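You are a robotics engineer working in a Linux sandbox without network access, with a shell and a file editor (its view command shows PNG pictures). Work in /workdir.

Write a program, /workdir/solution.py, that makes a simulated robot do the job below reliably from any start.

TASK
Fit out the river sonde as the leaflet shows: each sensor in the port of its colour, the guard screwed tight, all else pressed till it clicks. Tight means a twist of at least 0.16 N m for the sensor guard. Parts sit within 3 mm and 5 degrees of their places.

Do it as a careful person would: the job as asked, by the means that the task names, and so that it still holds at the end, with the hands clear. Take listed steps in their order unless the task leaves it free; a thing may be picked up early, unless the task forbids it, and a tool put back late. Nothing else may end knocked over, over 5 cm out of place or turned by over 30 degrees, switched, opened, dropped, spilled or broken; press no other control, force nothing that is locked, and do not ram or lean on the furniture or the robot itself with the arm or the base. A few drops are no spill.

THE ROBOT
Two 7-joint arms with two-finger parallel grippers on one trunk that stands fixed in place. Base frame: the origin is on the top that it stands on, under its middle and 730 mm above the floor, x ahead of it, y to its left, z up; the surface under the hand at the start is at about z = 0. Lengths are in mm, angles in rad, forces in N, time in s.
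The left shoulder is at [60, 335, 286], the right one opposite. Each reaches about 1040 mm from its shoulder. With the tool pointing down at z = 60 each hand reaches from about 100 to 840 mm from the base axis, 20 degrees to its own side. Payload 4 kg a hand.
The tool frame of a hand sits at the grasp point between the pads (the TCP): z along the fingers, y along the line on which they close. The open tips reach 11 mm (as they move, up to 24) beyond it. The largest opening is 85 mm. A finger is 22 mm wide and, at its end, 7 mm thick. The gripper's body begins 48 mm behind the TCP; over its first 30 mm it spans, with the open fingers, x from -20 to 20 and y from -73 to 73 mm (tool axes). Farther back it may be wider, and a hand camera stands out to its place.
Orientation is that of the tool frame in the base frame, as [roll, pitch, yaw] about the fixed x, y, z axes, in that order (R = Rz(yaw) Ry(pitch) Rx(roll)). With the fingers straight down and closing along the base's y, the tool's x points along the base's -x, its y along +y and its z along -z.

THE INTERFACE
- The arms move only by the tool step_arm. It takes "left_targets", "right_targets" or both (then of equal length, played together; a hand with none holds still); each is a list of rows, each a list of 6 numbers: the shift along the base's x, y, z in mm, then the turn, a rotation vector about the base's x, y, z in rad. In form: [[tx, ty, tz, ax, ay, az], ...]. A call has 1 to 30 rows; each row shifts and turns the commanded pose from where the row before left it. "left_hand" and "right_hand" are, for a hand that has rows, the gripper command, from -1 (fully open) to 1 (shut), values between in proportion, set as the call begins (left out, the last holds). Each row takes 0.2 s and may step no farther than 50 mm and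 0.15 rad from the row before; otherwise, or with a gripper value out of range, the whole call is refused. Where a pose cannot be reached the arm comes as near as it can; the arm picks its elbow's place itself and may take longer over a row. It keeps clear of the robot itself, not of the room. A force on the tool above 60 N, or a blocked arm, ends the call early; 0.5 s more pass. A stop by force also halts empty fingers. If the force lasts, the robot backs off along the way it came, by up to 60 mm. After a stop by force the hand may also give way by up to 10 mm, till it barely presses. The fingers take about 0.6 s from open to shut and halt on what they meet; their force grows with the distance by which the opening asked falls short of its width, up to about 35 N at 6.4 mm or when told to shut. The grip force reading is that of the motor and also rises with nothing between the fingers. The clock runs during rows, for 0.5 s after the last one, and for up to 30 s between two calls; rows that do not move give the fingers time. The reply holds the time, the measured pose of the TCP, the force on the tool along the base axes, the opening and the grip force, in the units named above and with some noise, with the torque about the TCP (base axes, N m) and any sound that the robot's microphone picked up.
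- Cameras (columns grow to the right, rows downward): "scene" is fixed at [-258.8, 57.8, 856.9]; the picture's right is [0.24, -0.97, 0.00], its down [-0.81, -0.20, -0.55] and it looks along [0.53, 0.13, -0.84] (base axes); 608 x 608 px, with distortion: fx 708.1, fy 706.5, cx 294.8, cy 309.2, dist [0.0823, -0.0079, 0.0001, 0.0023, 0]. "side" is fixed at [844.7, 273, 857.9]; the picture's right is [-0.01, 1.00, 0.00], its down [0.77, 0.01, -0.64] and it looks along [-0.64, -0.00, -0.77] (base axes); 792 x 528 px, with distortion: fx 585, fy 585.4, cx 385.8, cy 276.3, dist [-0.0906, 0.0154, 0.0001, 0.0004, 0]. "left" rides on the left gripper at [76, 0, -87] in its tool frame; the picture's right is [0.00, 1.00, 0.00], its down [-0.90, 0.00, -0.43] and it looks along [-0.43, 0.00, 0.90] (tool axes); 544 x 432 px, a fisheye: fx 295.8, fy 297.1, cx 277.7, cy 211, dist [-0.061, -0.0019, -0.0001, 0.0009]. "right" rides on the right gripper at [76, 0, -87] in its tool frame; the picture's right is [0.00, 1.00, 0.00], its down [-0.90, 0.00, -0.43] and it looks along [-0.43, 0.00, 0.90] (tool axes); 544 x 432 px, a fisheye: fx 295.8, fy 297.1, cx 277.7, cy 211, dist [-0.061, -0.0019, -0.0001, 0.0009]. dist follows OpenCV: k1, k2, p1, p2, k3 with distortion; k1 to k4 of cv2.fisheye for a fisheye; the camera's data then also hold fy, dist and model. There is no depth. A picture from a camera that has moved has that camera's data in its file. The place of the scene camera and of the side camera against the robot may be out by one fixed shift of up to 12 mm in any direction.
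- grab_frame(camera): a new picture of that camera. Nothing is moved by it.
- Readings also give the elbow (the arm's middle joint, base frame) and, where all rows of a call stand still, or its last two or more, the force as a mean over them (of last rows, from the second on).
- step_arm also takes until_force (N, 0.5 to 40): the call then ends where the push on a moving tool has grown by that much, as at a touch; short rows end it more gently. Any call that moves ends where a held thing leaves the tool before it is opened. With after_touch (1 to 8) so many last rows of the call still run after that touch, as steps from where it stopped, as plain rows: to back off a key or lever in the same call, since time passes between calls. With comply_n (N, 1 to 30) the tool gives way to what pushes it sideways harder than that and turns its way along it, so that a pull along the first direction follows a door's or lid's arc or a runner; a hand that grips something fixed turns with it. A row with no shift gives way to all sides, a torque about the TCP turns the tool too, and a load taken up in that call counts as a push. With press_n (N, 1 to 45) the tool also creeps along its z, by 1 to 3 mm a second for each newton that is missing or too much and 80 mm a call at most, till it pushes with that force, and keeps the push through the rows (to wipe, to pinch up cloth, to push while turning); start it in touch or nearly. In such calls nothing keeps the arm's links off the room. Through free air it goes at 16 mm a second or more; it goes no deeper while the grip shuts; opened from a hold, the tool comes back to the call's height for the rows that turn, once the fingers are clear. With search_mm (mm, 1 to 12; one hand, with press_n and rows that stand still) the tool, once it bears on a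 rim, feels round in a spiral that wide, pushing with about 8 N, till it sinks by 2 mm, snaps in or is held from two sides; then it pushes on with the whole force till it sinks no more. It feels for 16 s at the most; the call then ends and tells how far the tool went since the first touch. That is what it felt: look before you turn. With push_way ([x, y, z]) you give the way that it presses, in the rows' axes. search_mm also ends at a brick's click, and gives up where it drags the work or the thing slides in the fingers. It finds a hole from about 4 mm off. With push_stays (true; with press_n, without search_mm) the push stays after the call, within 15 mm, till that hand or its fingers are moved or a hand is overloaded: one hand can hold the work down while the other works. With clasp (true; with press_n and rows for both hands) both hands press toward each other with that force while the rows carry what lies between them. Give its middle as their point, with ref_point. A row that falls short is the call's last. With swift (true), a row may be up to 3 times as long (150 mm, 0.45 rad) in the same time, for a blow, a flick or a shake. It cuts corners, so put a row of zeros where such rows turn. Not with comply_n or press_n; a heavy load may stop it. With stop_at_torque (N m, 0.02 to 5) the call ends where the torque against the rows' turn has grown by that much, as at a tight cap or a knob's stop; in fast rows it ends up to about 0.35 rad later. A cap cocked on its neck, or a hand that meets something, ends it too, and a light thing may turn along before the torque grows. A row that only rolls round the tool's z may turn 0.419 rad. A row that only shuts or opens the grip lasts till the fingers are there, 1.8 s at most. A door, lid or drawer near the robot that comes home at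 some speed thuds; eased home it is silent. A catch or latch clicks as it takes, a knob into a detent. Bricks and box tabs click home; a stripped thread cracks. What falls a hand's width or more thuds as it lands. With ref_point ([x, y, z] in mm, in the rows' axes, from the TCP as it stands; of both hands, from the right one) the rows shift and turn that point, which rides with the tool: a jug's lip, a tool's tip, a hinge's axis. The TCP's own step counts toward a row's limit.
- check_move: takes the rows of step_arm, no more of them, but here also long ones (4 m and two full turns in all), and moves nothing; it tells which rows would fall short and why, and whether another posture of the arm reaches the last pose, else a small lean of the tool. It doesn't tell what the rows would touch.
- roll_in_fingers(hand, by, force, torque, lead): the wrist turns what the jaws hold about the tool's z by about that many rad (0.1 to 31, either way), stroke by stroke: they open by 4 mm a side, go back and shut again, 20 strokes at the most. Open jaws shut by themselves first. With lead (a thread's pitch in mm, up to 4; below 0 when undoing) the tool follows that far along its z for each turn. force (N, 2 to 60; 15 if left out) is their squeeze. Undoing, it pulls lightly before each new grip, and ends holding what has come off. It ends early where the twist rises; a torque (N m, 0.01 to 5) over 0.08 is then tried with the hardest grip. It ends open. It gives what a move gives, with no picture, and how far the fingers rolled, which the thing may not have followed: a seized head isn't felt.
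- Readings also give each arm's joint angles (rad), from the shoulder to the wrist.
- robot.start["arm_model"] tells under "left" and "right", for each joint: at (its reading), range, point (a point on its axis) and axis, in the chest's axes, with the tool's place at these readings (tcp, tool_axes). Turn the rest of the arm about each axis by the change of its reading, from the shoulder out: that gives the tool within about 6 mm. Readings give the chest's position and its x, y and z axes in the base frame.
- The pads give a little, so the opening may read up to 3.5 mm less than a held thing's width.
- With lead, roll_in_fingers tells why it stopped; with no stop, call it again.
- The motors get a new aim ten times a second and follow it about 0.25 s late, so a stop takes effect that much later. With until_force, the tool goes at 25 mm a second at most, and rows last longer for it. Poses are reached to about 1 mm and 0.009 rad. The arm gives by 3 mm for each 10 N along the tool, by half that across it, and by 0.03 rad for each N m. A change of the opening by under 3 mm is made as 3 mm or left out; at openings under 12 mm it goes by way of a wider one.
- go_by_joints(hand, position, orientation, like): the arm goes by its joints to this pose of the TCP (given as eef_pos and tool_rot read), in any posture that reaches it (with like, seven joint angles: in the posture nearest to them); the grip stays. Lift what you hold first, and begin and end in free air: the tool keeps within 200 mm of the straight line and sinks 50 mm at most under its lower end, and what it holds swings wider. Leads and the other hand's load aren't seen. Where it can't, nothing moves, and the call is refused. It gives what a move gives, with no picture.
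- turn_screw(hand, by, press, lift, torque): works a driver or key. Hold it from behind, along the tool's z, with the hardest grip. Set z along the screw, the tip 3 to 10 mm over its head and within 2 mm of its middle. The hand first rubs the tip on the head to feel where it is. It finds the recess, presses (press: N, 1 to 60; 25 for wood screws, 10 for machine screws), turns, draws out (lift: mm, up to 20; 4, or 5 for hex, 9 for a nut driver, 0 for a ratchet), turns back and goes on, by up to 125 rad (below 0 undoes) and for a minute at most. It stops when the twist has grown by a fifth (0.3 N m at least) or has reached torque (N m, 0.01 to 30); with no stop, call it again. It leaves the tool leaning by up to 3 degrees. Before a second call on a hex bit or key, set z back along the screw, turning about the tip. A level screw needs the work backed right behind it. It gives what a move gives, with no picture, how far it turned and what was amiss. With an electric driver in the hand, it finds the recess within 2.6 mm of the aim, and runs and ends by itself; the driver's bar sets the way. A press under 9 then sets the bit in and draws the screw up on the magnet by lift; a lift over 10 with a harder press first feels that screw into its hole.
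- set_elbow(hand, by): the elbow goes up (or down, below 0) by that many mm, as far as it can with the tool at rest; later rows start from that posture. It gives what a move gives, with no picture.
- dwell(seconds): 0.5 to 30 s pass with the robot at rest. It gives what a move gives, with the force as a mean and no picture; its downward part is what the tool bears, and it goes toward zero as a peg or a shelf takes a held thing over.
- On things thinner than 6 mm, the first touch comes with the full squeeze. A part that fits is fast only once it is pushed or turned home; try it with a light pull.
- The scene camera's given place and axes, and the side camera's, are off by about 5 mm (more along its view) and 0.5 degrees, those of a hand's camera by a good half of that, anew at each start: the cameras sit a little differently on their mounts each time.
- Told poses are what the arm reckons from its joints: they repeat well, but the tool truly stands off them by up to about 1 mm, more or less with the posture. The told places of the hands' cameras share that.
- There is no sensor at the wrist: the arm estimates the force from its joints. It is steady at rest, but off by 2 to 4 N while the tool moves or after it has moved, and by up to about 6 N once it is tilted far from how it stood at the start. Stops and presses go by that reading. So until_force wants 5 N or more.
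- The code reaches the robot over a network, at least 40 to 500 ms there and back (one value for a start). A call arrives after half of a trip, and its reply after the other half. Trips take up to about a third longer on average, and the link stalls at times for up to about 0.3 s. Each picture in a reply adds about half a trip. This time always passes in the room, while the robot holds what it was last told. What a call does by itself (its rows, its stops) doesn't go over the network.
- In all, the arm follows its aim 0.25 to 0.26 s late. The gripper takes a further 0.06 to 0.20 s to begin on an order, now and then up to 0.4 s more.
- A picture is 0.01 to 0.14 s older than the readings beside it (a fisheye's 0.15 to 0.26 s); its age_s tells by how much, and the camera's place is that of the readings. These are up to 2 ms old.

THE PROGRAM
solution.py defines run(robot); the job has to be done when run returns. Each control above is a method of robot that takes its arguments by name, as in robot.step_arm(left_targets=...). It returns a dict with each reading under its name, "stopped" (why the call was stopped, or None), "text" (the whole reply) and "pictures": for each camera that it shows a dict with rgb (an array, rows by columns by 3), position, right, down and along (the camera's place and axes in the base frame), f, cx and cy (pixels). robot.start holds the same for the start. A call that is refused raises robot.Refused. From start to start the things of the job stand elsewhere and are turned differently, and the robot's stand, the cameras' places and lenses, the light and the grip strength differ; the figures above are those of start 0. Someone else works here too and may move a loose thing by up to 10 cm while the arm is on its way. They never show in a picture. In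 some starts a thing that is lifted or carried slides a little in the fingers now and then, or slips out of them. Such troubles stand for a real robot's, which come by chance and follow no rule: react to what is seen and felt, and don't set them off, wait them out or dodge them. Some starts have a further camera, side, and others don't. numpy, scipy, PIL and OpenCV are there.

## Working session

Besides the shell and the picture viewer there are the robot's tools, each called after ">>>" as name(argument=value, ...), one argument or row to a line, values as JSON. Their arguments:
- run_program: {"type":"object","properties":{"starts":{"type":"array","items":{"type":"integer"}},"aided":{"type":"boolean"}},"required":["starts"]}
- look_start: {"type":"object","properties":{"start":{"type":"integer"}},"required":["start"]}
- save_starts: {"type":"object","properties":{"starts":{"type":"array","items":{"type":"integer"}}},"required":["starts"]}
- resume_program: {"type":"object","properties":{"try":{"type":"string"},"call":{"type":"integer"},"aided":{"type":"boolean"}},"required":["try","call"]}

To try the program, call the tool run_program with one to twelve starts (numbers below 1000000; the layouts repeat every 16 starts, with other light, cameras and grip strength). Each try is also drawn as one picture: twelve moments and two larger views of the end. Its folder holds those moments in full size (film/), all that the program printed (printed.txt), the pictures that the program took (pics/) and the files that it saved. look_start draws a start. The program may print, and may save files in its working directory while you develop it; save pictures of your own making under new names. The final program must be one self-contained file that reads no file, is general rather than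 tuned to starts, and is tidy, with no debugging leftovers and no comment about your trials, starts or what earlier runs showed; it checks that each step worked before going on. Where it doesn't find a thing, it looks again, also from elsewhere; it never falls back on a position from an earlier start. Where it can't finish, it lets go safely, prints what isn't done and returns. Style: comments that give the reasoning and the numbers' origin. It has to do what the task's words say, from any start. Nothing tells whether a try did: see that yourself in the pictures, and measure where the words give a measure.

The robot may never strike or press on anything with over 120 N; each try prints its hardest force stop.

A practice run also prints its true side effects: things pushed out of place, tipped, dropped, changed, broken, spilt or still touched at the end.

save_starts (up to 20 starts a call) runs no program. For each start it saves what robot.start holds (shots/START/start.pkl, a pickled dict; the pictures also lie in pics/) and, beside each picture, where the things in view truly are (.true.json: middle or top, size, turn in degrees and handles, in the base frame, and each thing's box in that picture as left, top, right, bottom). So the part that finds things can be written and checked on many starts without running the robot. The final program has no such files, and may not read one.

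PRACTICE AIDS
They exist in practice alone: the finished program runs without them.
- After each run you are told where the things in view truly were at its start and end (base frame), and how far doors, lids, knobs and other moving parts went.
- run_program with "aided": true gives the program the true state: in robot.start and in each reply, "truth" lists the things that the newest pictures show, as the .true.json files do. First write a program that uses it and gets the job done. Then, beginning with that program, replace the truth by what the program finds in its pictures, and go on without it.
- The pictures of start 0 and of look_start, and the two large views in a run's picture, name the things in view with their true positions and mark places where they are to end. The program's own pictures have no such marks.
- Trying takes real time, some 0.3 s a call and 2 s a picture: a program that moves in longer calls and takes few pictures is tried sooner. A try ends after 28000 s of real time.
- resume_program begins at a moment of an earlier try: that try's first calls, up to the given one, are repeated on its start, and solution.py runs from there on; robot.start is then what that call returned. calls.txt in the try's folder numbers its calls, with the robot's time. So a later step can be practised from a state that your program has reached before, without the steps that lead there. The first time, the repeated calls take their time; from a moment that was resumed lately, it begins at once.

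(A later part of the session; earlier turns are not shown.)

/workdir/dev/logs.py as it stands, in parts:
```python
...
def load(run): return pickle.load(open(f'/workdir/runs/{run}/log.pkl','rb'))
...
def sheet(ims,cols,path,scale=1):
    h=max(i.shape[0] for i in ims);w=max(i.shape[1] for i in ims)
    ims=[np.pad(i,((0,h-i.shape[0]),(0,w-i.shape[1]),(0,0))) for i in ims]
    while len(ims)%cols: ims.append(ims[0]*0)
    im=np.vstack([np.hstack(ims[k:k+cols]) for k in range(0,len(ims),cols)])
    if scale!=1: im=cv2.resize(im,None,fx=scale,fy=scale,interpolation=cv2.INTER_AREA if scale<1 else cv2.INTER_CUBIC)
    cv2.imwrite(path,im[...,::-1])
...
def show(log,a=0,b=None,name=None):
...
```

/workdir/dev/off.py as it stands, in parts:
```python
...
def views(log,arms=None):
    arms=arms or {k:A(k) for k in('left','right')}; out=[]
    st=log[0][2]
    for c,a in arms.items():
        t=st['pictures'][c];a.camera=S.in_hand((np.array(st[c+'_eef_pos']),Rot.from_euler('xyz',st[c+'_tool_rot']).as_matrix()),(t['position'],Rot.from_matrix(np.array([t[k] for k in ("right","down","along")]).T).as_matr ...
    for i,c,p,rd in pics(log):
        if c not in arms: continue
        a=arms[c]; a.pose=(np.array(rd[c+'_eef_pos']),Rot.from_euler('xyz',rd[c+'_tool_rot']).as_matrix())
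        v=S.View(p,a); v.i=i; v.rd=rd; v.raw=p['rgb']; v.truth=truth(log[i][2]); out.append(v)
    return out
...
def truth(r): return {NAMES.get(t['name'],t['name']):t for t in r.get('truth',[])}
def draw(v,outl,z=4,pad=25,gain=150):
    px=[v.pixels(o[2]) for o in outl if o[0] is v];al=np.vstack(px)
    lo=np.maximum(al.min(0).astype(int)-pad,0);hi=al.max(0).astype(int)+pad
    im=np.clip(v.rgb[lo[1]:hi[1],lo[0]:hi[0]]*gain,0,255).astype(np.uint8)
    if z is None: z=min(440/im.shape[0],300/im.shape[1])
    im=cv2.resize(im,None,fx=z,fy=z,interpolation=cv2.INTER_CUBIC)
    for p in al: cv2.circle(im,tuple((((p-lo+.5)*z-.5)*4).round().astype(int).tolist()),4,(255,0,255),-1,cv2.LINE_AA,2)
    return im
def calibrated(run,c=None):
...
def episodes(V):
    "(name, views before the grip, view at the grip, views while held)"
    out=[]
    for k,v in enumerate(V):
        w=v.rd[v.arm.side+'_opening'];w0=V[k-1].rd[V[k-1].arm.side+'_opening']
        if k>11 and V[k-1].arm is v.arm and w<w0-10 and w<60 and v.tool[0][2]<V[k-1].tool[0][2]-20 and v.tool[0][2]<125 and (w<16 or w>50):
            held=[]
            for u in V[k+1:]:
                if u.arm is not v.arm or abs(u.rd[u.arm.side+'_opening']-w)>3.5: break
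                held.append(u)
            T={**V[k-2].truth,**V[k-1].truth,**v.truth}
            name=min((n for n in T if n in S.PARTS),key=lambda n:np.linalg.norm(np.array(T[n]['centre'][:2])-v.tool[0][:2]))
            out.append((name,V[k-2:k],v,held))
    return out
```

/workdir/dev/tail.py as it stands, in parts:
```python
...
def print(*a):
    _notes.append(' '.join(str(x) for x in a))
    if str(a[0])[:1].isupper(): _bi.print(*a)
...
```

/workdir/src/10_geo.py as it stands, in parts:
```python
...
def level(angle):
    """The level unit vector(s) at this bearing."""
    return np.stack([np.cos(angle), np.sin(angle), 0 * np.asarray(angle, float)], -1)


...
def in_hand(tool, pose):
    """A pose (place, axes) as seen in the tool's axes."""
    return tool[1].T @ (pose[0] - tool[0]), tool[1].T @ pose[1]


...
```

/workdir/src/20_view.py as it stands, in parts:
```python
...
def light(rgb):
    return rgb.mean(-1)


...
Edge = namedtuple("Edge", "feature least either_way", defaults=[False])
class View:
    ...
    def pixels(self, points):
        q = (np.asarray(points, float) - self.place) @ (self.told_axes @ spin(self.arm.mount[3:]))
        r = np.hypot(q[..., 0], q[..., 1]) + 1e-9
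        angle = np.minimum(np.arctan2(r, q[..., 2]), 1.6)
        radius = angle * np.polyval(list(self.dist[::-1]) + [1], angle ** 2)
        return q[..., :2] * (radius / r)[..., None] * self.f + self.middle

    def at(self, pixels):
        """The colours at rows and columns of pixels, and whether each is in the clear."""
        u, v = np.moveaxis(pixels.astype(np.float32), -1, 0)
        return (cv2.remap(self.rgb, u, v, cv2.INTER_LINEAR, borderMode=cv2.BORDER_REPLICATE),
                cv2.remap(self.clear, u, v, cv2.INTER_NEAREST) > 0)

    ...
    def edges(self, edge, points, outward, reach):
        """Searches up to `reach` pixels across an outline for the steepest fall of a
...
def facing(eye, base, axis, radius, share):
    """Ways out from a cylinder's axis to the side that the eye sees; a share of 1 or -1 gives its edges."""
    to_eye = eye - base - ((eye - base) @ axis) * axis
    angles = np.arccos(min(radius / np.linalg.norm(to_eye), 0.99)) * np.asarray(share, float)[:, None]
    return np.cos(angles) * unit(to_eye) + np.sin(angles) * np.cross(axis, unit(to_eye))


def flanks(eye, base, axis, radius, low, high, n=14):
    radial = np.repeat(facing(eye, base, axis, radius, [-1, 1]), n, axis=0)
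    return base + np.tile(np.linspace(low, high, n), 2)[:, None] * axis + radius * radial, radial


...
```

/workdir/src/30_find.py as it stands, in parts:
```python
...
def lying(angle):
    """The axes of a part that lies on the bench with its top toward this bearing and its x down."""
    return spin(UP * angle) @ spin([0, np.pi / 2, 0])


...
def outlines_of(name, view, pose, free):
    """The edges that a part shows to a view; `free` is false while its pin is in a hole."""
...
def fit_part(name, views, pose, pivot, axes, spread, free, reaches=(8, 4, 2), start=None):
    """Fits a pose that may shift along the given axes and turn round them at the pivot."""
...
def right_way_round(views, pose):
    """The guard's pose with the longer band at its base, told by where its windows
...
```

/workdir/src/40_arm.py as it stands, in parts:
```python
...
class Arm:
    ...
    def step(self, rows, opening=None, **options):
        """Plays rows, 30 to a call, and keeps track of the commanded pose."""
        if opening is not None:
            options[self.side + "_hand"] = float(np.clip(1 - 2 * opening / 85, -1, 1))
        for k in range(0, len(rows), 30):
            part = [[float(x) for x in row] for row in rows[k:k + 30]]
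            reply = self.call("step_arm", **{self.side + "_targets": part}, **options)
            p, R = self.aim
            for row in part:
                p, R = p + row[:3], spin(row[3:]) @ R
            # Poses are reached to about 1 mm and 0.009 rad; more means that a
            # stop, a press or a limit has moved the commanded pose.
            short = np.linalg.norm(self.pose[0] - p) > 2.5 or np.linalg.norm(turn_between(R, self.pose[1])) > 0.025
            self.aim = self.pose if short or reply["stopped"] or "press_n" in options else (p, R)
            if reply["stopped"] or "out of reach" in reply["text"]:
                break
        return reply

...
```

```bash
cd /workdir/dev; python3 -c "
from logs import *
L=load('015_start36');print(L[257][2]['right_joint angles'],L[256][2]['left_joint angles'],L[257][2]['left_joint angles'],L[258][2]['left_joint angles'],L[256][2]['left_tool_rot'],L[257][2]['left_tool_rot'],L[258][2]['left_tool_rot']);print([l for l in L[258][2]['text'].split('\n') if not l.startswith(('left_','right_'))][:6])
L=load('015_start29');show(L,209,226,'guard')
L=load('015_start38');show(L,197,210,'guard')" | cut -c1-700
cat > t19.py <<'EOF'
from off import *
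ims=[]
for run,i in (('015_start29',209),('015_start29',219),('015_start36',219),('015_start36',222),('015_start36',235),('015_start38',200)):
    L=load(run);ims.append(list(L[i][2]['pictures'].values())[0]['rgb'])
sheet(ims,3,'o.png')
EOF
python3 t19.py
```

```text
[-0.024, -0.251, 0.014, 0.602, -0.037, 1.848, -0.194] [-0.145, 0.941, -1.679, 1.902, 0.922, 1.447, 3.063] [0.093, 1.407, -2.183, 1.957, 1.178, 2.049, 3.056] [0.166, 1.395, -2.241, 2.105, 1.154, 2.049, 3.063] [-3.123, 0.012, 1.464] [3.114, 0.005, 1.035] [3.03, -0.014, 0.817]
['t: 788.4', "left joints allow a turn about the tool's z of: [0.0, -6.283]", 'chest position: [-0.1, -0.1, 286.0]', 'chest axes: [[1.0, 0.0, 0.0001], [0.0, 1.0, 0.0001], [-0.0001, -0.0001, 1.0]]', 'heard: pop, pop, pop, pop']
209 look right
210 r (2, [-0.7, 0.7, 0.0])  -> (358.1, [413.5, 39.7, 87.6], 'F', [-1.0, -0.5, 1.2], 'w', 85.2)   [([419.0, 59.0, 29.0], 76.0, 90)]
211 r (11, [0.1, -0.2, -54.7]) {'until_force': 8.0} -> (360.8, [413.7, 39.4, 32.0], 'F', [1.7, -0.9, 0.7], 'w', 85.2)   [([419.0, 59.0, 29.0], 76.0, 90)]
212 r (2, [-0.1, 0.1, 0.9])  -> (361.8, [413.7, 39.3, 33.5], 'F', [1.7, -0.8, 0.7], 'w', 85.2)   [([419.0, 59.0, 29.0], 76.0, 90)]
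213 r (3, [0.0, 0.0, 0.0]) {'right_hand': 1.0} -> (363.4, [413.6, 39.3, 33.4], 'F', [1.8, -1.0, 1.1], 'w', 55.2)   [([419.0, 59.0, 29.0], -14.0, 90)]
214 r (8, [0.0, 0.0, 150.0])  -> (365.8, [413.8, 39.8, 183.9], 'F', [0.4, -0.4, 0.5], 'w', 55.2)   [([417.0, 54.0, 149.0], 77.0, 52)]
216 r (30, [-175.0, -12.3, 116.0])  -> (372.7, [239.4, 27.3, 299.2], 'F', [-0.6, -2.1, -1.6], 'w', 55.2)   [([222.0, 48.0, 273.0], -21.0, 26)]
217 r (12, [82.6, 48.1, -13.8])  -> (375.7, [321.2, 75.5, 285.5], 'F', [1.0, 0.3, -0.1], 'w', 55.2)   [([312.0, 109.0, 271.0], -75.0, 38)]
218 r (1, [0.0, 0.0, 0.0])  -> (376.5, [321.3, 75.5, 285.5], 'F', [1.0, 0.5, 0.0], 'w', 55.2)   [([312.0, 109.0, 271.0], -74.0, 38)]
219 look right
220 r (2, [-0.1, 0.4, 0.7])  -> (378.6, [321.3, 75.5, 286.8], 'F', [0.9, 0.3, -1.2], 'w', 55.2)   [([312.0, 109.0, 272.0], -74.0, 38)]
221 r (2, [-0.0, 0.3, -0.4])  -> (379.6, [321.2, 76.4, 286.1], 'F', [0.5, -0.1, -0.9], 'w', 55.2)   [([312.0, 109.0, 272.0], -75.0, 38)]
222 r (2, [0.0, -0.2, 0.0])  -> (380.6, [321.1, 76.5, 286.0], 'F', [0.5, 0.0, -0.9], 'w', 55.2)   [([312.0, 110.0, 272.0], -75.0, 38)]
223 r (29, [0.0, 0.0, -114.8]) {'until_force': 7} -> (385.9, [319.9, 77.5, 202.6], 'F', [-1.0, 1.1, 1.6], 'w', 55.2)  stopped in row 23 (right hand): the force on the tool changed by as mu [([311.0, 111.0, 189.0], -74.0, 38)]
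224 r (6, [0.0, 0.0, 83.5])  -> (387.7, [320.8, 75.5, 286.0], 'F', [-2.1, 0.2, 1.0], 'w', 55.2)   [([312.0, 109.0, 271.0], -75.0, 38)]
225 r (1, [0.0, 0.0, 0.0])  -> (388.6, [320.7, 75.6, 285.5], 'F', [-2.0, 0.3, 1.1], 'w', 55.2)   [([312.0, 109.0, 271.0], -75.0, 38)]
197 look left
198 l (27, [9.5, 4.0, -25.0]) {'left_hand': -1.0} -> (397.0, [265.9, -16.0, 91.3], 'F', [0.3, -1.0, -0.7], 'w', 85.2)   [([262.0, -18.0, 29.0], -148.0, 90)]
199 l (1, [0.0, 0.0, 0.0])  -> (398.1, [266.0, -16.1, 91.6], 'F', [0.3, -0.8, -0.4], 'w', 85.2)   [([262.0, -18.0, 29.0], -148.0, 90)]
200 look left
201 l (5, [-1.0, 0.9, 0.0])  -> (399.7, [265.0, -15.9, 91.6], 'F', [-0.3, -0.6, 0.7], 'w', 85.2)   [([262.0, -18.0, 29.0], -148.0, 90)]
202 l (5, [-0.0, 0.4, 0.0])  -> (401.5, [261.7, -14.3, 91.8], 'F', [0.8, 0.0, -0.8], 'w', 85.2)   [([262.0, -18.0, 29.0], -148.0, 90)]
203 l (5, [1.3, -0.3, -0.1])  -> (403.4, [258.3, -13.0, 92.0], 'F', [0.2, -0.4, -2.0], 'w', 85.2)   [([262.0, -18.0, 29.0], -148.0, 90)]
204 l (12, [6.7, -2.2, -59.0]) {'until_force': 8.0} -> (405.2, [260.2, -11.4, 72.9], 'F', [0.0, 0.4, 0.1], 'w', 85.2)   [([262.0, -18.0, 29.0], -148.0, 90)]
205 l (6, [4.8, -3.8, -39.9])  -> (406.2, [260.3, -11.5, 73.2], 'F', [0.1, 0.4, 0.2], 'w', 85.2)   [([262.0, -18.0, 29.0], -148.0, 90)]
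206 l (6, [2.8, -2.2, -24.1])  -> (407.3, [259.3, -9.7, 71.9], 'F', [0.8, 1.0, -0.7], 'w', 85.2)   [([262.0, -18.0, 29.0], -148.0, 90)]
207 l (5, [2.3, -2.2, -15.6])  -> (408.4, [259.4, -9.6, 71.8], 'F', [1.0, 1.0, -0.1], 'w', 85.2)   [([262.0, -18.0, 29.0], -148.0, 90)]
208 l (3, [0.0, 0.0, 0.0]) {'left_hand': 1.0} -> (410.4, [259.4, -8.9, 71.6], 'F', [0.7, -0.4, 0.7], 'w', 12.3)   [([262.0, -15.0, 29.0], 139.0, 90)]
209 l (3, [0.0, 0.0, 0.0]) {'left_hand': -1.0} -> (412.6, [259.4, -8.9, 71.5], 'F', [0.8, -0.5, 0.5], 'w', 84.9)   [([267.0, -19.0, 29.0], -41.0, 90)]
```

View /workdir/dev/o.png

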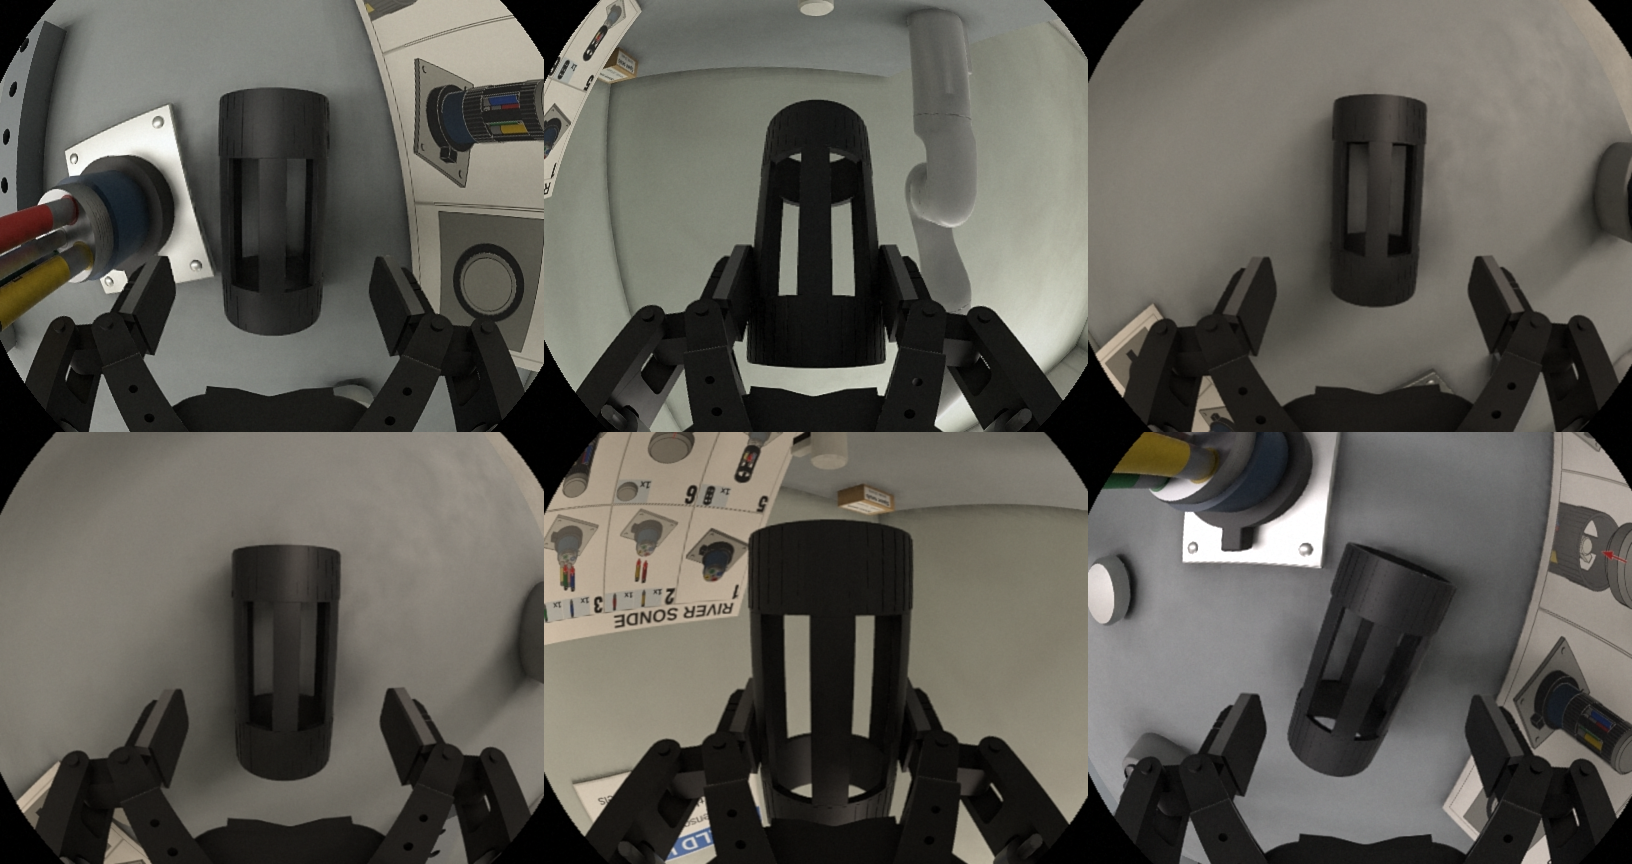

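```bash
cd /workdir/dev; cat > gdata.py <<'EOF'
from off import *
import pickle
out=[]
for f in sorted(glob.glob('/workdir/runs/01[45]*/notes.txt')):
    run=f.split('/')[-2];N=[l.split() for l in open(f)]
    if not any(l[1:3]==['sight','guard'] for l in N): continue
    V=calibrated(run);by={v.i:v for v in V};L=load(run)
    for k,l in enumerate(N):
        if l[1] in('sight','close','hold') and l[2]=='guard':
            v=by[int(l[0])]
            if l[1]=='hold' and sum(o['run']==run and o['kind']=='hold' for o in out)>1: continue
            out.append(dict(run=run,kind=l[1],v=v,note=l))
    out.append(dict(run=run,kind='survey',V=V[:10],t=truth(L[0][2])['guard']))
pickle.dump(out,open('gdata.pkl','wb'));print(len(out))
EOF
python3 gdata.py; cat > t20.py <<'EOF'
from off import *
import pickle
from scipy.ndimage import gaussian_filter1d as gf
D=S.DEG;E=1e-3;I=np.eye(3)
G=pickle.load(open('gdata.pkl','rb'));T={g['run']:g['t'] for g in G if g['kind']=='survey'}
def ev(view,pose,ends=(0,1)):
    base,axis=pose[0],pose[1][:,2]
    radial=S.facing(view.place,base,axis,29,np.linspace(-.8,.8,49))
    def tone(s): return np.log(S.light(view.at(view.pixels(base+29*radial[:,None]+np.array(s,float)[:,None]*axis))[0])+.1).mean(1)
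    o=[]
    for a,w in((0,1),(122,-1)):
        band,zone,win=(tone(a+w*np.array(s)) for s in([19,20,21,22],[26,27,28],[32,33,34,35]))
        o.append((np.abs(gf(zone-win,1)).mean(),np.abs(gf(zone-band,1)).mean()))
    return np.array(o)
for g in G:
    if g['kind'] not in('sight','close'): continue
    v=g['v'];t=v.truth.get('guard');
    if t is None or t['tilt']!=90: continue
    y=T[g['run']]['yaw']*D+np.pi
    pose=(np.array(t['centre'])-61*S.level(y),S.lying(y))
    sh,pose,x=S.fit_part('guard',[v],pose,np.array(t['centre']),I,[3,3,E,E,E,.1],False,(6,3,2))
    e,p2=S.right_way_round([v],pose);o=ev(v,pose)
    print(g['run'],g['kind'],'%.2f'%sh,x[[0,1,5]],'old %6.3f'%(e if p2 is pose else -e),'new %6.3f %6.3f'%(o[0,0]-o[0,1],o[1,1]-o[1,0]),o.ravel(),'cam at s=%.0f'%((v.place-pose[0])@pose[1][:,2]))
EOF
python3 t20.py
```

```text
66
014_start26 sight 0.98 [-0.6   0.01 -0.01] old  0.099 new  0.174  0.115 [0.21 0.04 0.12 0.23] cam at s=28
014_start26 sight 0.76 [-0.29 -0.11 -0.01] old  0.069 new  0.201  0.126 [0.22 0.02 0.04 0.16] cam at s=113
014_start26 sight 0.79 [-0.78  0.19 -0.01] old  0.129 new  0.152  0.159 [0.17 0.02 0.11 0.26] cam at s=5
014_start26 close 0.63 [-0.45  0.03 -0.01] old  0.110 new  0.205  0.114 [0.23 0.03 0.04 0.15] cam at s=112
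014_start26 sight 0.69 [-0.02 -0.18 -0.01] old  0.042 new  0.234  0.066 [0.26 0.03 0.08 0.15] cam at s=100
014_start26 sight 0.73 [-0.78 -0.29 -0.01] old  0.135 new  0.115  0.150 [0.14 0.03 0.1  0.25] cam at s=19
014_start26 sight 0.69 [-0.26 -0.59 -0.  ] old  0.099 new  0.205  0.139 [0.23 0.02 0.04 0.18] cam at s=112
014_start26 close 0.71 [-0.11  0.34 -0.01] old  0.104 new  0.165  0.177 [0.19 0.03 0.13 0.31] cam at s=7
015_start28 sight 0.73 [-1.41 -0.68  0.01] old  0.070 new  0.161  0.121 [0.18 0.02 0.17 0.29] cam at s=28
015_start28 sight 0.82 [-1.94 -0.67  0.02] old  0.092 new  0.125  0.147 [0.15 0.02 0.15 0.3 ] cam at s=18
015_start28 close 0.85 [-1.5  -0.87  0.02] old -0.007 new  0.115  0.196 [0.14 0.02 0.08 0.27] cam at s=17
015_start29 sight 0.74 [0.05 0.05 0.  ] old  0.118 new  0.155  0.186 [0.2  0.05 0.14 0.32] cam at s=29
015_start29 close 0.73 [-0.5 -0.1 -0. ] old  0.146 new  0.170  0.251 [0.22 0.05 0.1  0.35] cam at s=31
015_start31 sight 0.00 [ 0. -0.  0.] old  0.045 new  0.048 -0.066 [0.44 0.39 0.09 0.02] cam at s=7
015_start31 sight 0.00 [-0.  0. -0.] old -0.134 new  0.104 -0.316 [0.22 0.11 0.39 0.08] cam at s=68
015_start31 sight 0.00 [0. 0. 0.] old  0.061 new  0.165 -0.140 [0.31 0.14 0.19 0.05] cam at s=50
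015_start31 sight 0.00 [0. 0. 0.] old -0.142 new  0.084 -0.306 [0.21 0.12 0.38 0.07] cam at s=69
015_start31 close 0.03 [0.51 0.32 0.  ] old  0.031 new  0.208 -0.184 [0.32 0.11 0.24 0.06] cam at s=56
015_start32 sight 0.71 [-0.01  0.83 -0.  ] old  0.191 new  0.295  0.178 [0.31 0.01 0.07 0.25] cam at s=133
015_start32 sight 0.69 [ 0.01  0.34 -0.  ] old  0.111 new  0.142  0.130 [0.17 0.03 0.08 0.21] cam at s=17
015_start32 close 0.60 [-0.19  0.47 -0.  ] old  0.113 new  0.136  0.149 [0.17 0.04 0.09 0.24] cam at s=17
015_start33 sight 0.94 [ 0.23 -1.03 -0.01] old  0.096 new  0.124  0.106 [0.15 0.03 0.13 0.23] cam at s=10
015_start33 close 0.95 [ 0.37 -1.   -0.01] old  0.020 new  0.143  0.144 [0.19 0.04 0.13 0.27] cam at s=18
015_start34 sight 1.00 [1.31 1.11 0.  ] old  0.041 new  0.306  0.030 [0.32 0.02 0.1  0.13] cam at s=59
015_start34 close 0.87 [ 0.87  1.01 -0.  ] old  0.056 new  0.317  0.051 [0.33 0.01 0.09 0.14] cam at s=57
015_start36 sight 0.82 [-0.29  0.02  0.01] old -0.047 new  0.163  0.071 [0.23 0.06 0.19 0.27] cam at s=87
015_start36 close 0.71 [-0.01 -0.32 -0.  ] old  0.072 new  0.209  0.113 [0.24 0.03 0.07 0.18] cam at s=103
015_start37 sight 0.98 [0.56 0.35 0.  ] old  0.046 new  0.116  0.094 [0.15 0.03 0.1  0.19] cam at s=7
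015_start37 close 0.82 [0.65 0.07 0.  ] old  0.087 new  0.141  0.191 [0.18 0.04 0.08 0.27] cam at s=6
015_start38 sight 0.74 [ 0.36 -0.6  -0.01] old -0.093 new  0.124 -0.047 [0.16 0.03 0.33 0.28] cam at s=-19
015_start38 sight 0.77 [-0.96  0.58 -0.01] old  0.145 new  0.338  0.091 [0.36 0.02 0.06 0.15] cam at s=105
015_start38 sight 0.73 [ 0.38 -0.44 -0.01] old -0.032 new  0.130 -0.007 [0.15 0.02 0.27 0.26] cam at s=-14
015_start38 close 0.69 [-1.13  0.36 -0.01] old  0.204 new  0.335  0.112 [0.36 0.03 0.06 0.17] cam at s=132
015_start38 sight 0.11 [ 0.88 -1.77 -0.01] old  0.100 new  0.057 -0.042 [0.14 0.09 0.23 0.18] cam at s=-2
015_start38 close 0.06 [-0.68 -0.96 -0.01] old  0.202 new  0.086 -0.047 [0.15 0.06 0.26 0.22] cam at s=3
015_start39 sight 0.82 [ 0.45  0.89 -0.01] old  0.090 new  0.248  0.114 [0.26 0.02 0.04 0.15] cam at s=130
015_start39 sight 0.76 [ 0.5  -0.18 -0.01] old  0.037 new  0.096  0.122 [0.13 0.04 0.12 0.24] cam at s=18
015_start39 close 0.73 [ 0.21 -0.07 -0.01] old  0.081 new  0.135  0.196 [0.17 0.04 0.08 0.27] cam at s=19
```

```bash
cd /workdir/dev; cat > t21.py <<'EOF'
from off import *
import pickle
D=S.DEG;E=1e-3;I=np.eye(3)
G=pickle.load(open('gdata.pkl','rb'));ims=[]
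for run in sorted({g['run'] for g in G if g['run'][:3]=='015'}):
    H=[g for g in G if g['run']==run and g['kind']=='hold']
    if not H or run[-2:]=='29': continue
    v=H[0]['v'];L=load(run);s=v.arm.side;N=[l.split() for l in open(f'../runs/{run}/notes.txt')]
    last=[int(l[0]) for l in N if l[1:3]==['touch','guard']][-1]
    cs=np.array(truth(L[last][2])['wiper']['centre'][:2]) if 0 else None
    sn=np.mean([truth(L[-1][2])[c]['centre'][:2] for c in S.COLOURS],0) if run[-2:]!='36' else np.array([320,80.])
    d=[];Rs=[]
    for i in range(v.i-1,last):
        r=L[i][2];t=truth(r).get('guard')
        if L[i][0]!='step_arm' or not t or r['stopped']: continue
        tool=(np.array(r[s+'_eef_pos']),Rot.from_euler('xyz',r[s+'_tool_rot']).as_matrix())
        c=np.array(t['centre'],float);c[:2]+=v.arm.sonde[0][:2]-sn;d.append(S.in_hand(tool,(c,I))[0])
    c=np.mean(d,0);R=v.tool[1];lean=np.degrees(np.arccos(-R[2,2]))
    ctr=v.tool[0]+R@c;pose=(ctr-61*S.UP,I);ax=np.c_[np.cross(R[:,1],S.UP),R[:,1],S.UP]
    def off(P,N,way):
        px,w,ok=v.edges(S.Edge(lambda r:-S.light(r),.04),P,N,6);g=((px-v.pixels(P))*w).sum(1);sc=((v.pixels(P+.1*N)-v.pixels(P))*w).sum(1)*10;return np.median((g/sc)[ok])
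    rod=(v.place,pose[0],S.UP,29.);P,Nn=S.flanks(*rod,3,21,8)
    sh,q,x=S.fit_part('guard',[v],pose,ctr,ax,[3,.4,3,E,5*D,E],True,(10,5,2))
    print(run[-2:],s[0],'lean %.0f'%lean,'true centre in hand',c,'flank out %.2f %.2f'%(off(P[:8],Nn[:8],0),off(P[8:],Nn[8:],0)),'fit-true',x[:3],(x[4]/D).round(1),'x axis.tool z %.0f'%(ax[:,0]@R[:,2]),'open',v.rd[s+'_opening'],'note',H[0]['note'][4:7],'tilt',v.truth['guard']['tilt'])
    ims.append(draw(v,S.outlines_of('guard',v,q,True),2,pad=60,gain=250))
sheet(ims[:6],3,'o.png',.9)
EOF
python3 t21.py
```

```text
28 l lean 75 true centre in hand [ 7.42 -0.02  7.41] flank out 0.54 0.56 fit-true [-2.25  0.02  0.67] -0.2 x axis.tool z 1 open 57.6 note ['[-1.4', '0.1', '-0.5]'] tilt 0
31 r lean 75 true centre in hand [6.78 0.41 6.33] flank out 0.40 0.73 fit-true [-1.96 -0.18  0.92] 0.1 x axis.tool z 1 open 56.8 note ['[-1.6', '0.', '0.9]'] tilt 0
32 l lean 75 true centre in hand [5.14 1.35 1.29] flank out -1.65 -1.38 fit-true [ 2.57 -0.3  -0.07] -3.7 x axis.tool z 1 open 55.1 note ['[0.', '1.3', '1.5]'] tilt 3
33 l lean 75 true centre in hand [6.19 0.18 6.35] flank out 0.27 0.60 fit-true [-1.74 -0.1  -0.12] -0.1 x axis.tool z 1 open 55.1 note ['[-1.2', '0.4', '0.6]'] tilt 0
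34 l lean 60 true centre in hand [16.4   0.35 14.31] flank out 0.23 0.89 fit-true [-1.79 -0.25  1.45] 0.6 x axis.tool z 1 open 55.2 note ['[-1.2', '0.1', '0.3]'] tilt 0
36 l lean 75 true centre in hand [ 7.28 -0.13  5.93] flank out 1.00 -0.31 fit-true [-1.64  0.59  0.58] -0.4 x axis.tool z 1 open 55.1 note ['[-2.', '0.4', '0.3]'] tilt 180
37 r lean 75 true centre in hand [-4.81  0.1   3.24] flank out 0.59 0.43 fit-true [-1.66  0.05  0.28] 0.2 x axis.tool z 1 open 55.1 note ['[-1.6', '0.2', '-0.1]'] tilt 0
38 l lean 87 true centre in hand [7.29 0.47 3.81] flank out 0.16 -0.88 fit-true [0.79 0.53 0.22] -0.4 x axis.tool z 1 open 55.2 note ['[', '0.7', '0.9'] tilt 0
39 l lean 75 true centre in hand [6.6  0.68 6.14] flank out -0.28 1.08 fit-true [-1.58 -0.67  0.32] -0.1 x axis.tool z 1 open 55.1 note ['[-1.3', '-0.1', '0.4]'] tilt 0
```

View /workdir/dev/o.png

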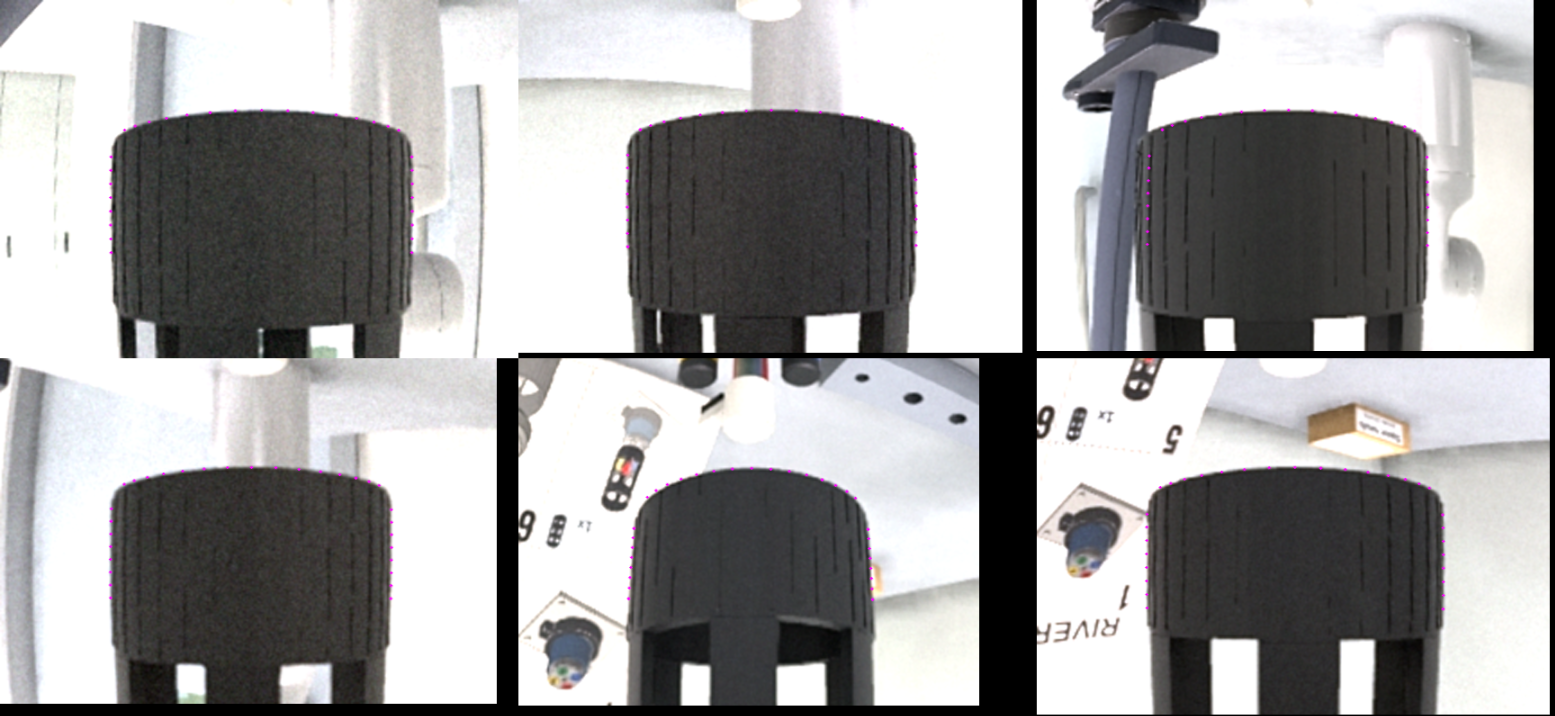

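```bash
cd /workdir/dev; cat > t22.py <<'EOF'
from off import *
V=calibrated('015_start30');ims=[]
W=[v for v in V if v.i>90][:12]
for v in W:
    p=v.pixels(np.array([365,98,6.])).astype(int)
    if 45<p[0]<500 and 45<p[1]<390: ims.append(cv2.resize(v.raw[p[1]-45:p[1]+45,p[0]-45:p[0]+45],None,fx=4,fy=4,interpolation=cv2.INTER_CUBIC))
ims=ims[:4]
for v in calibrated('014_start26'):
    if v.rd[v.arm.side+'_opening']<15 and 190<v.tool[0][2]<240 and v.i in(64,65,66,67,68,217,99,100,101): ims.append(cv2.resize(v.raw[170:290,217:337],None,fx=3,fy=3,interpolation=cv2.INTER_CUBIC))
v=[v for v in calibrated('015_start35') if v.i==77][0];ims.append(cv2.resize(v.raw[130:310,187:367],None,fx=2,fy=2,interpolation=cv2.INTER_CUBIC))
sheet(ims,4,'o.png');print(len(ims))
EOF
python3 t22.py
```

```text
7
```

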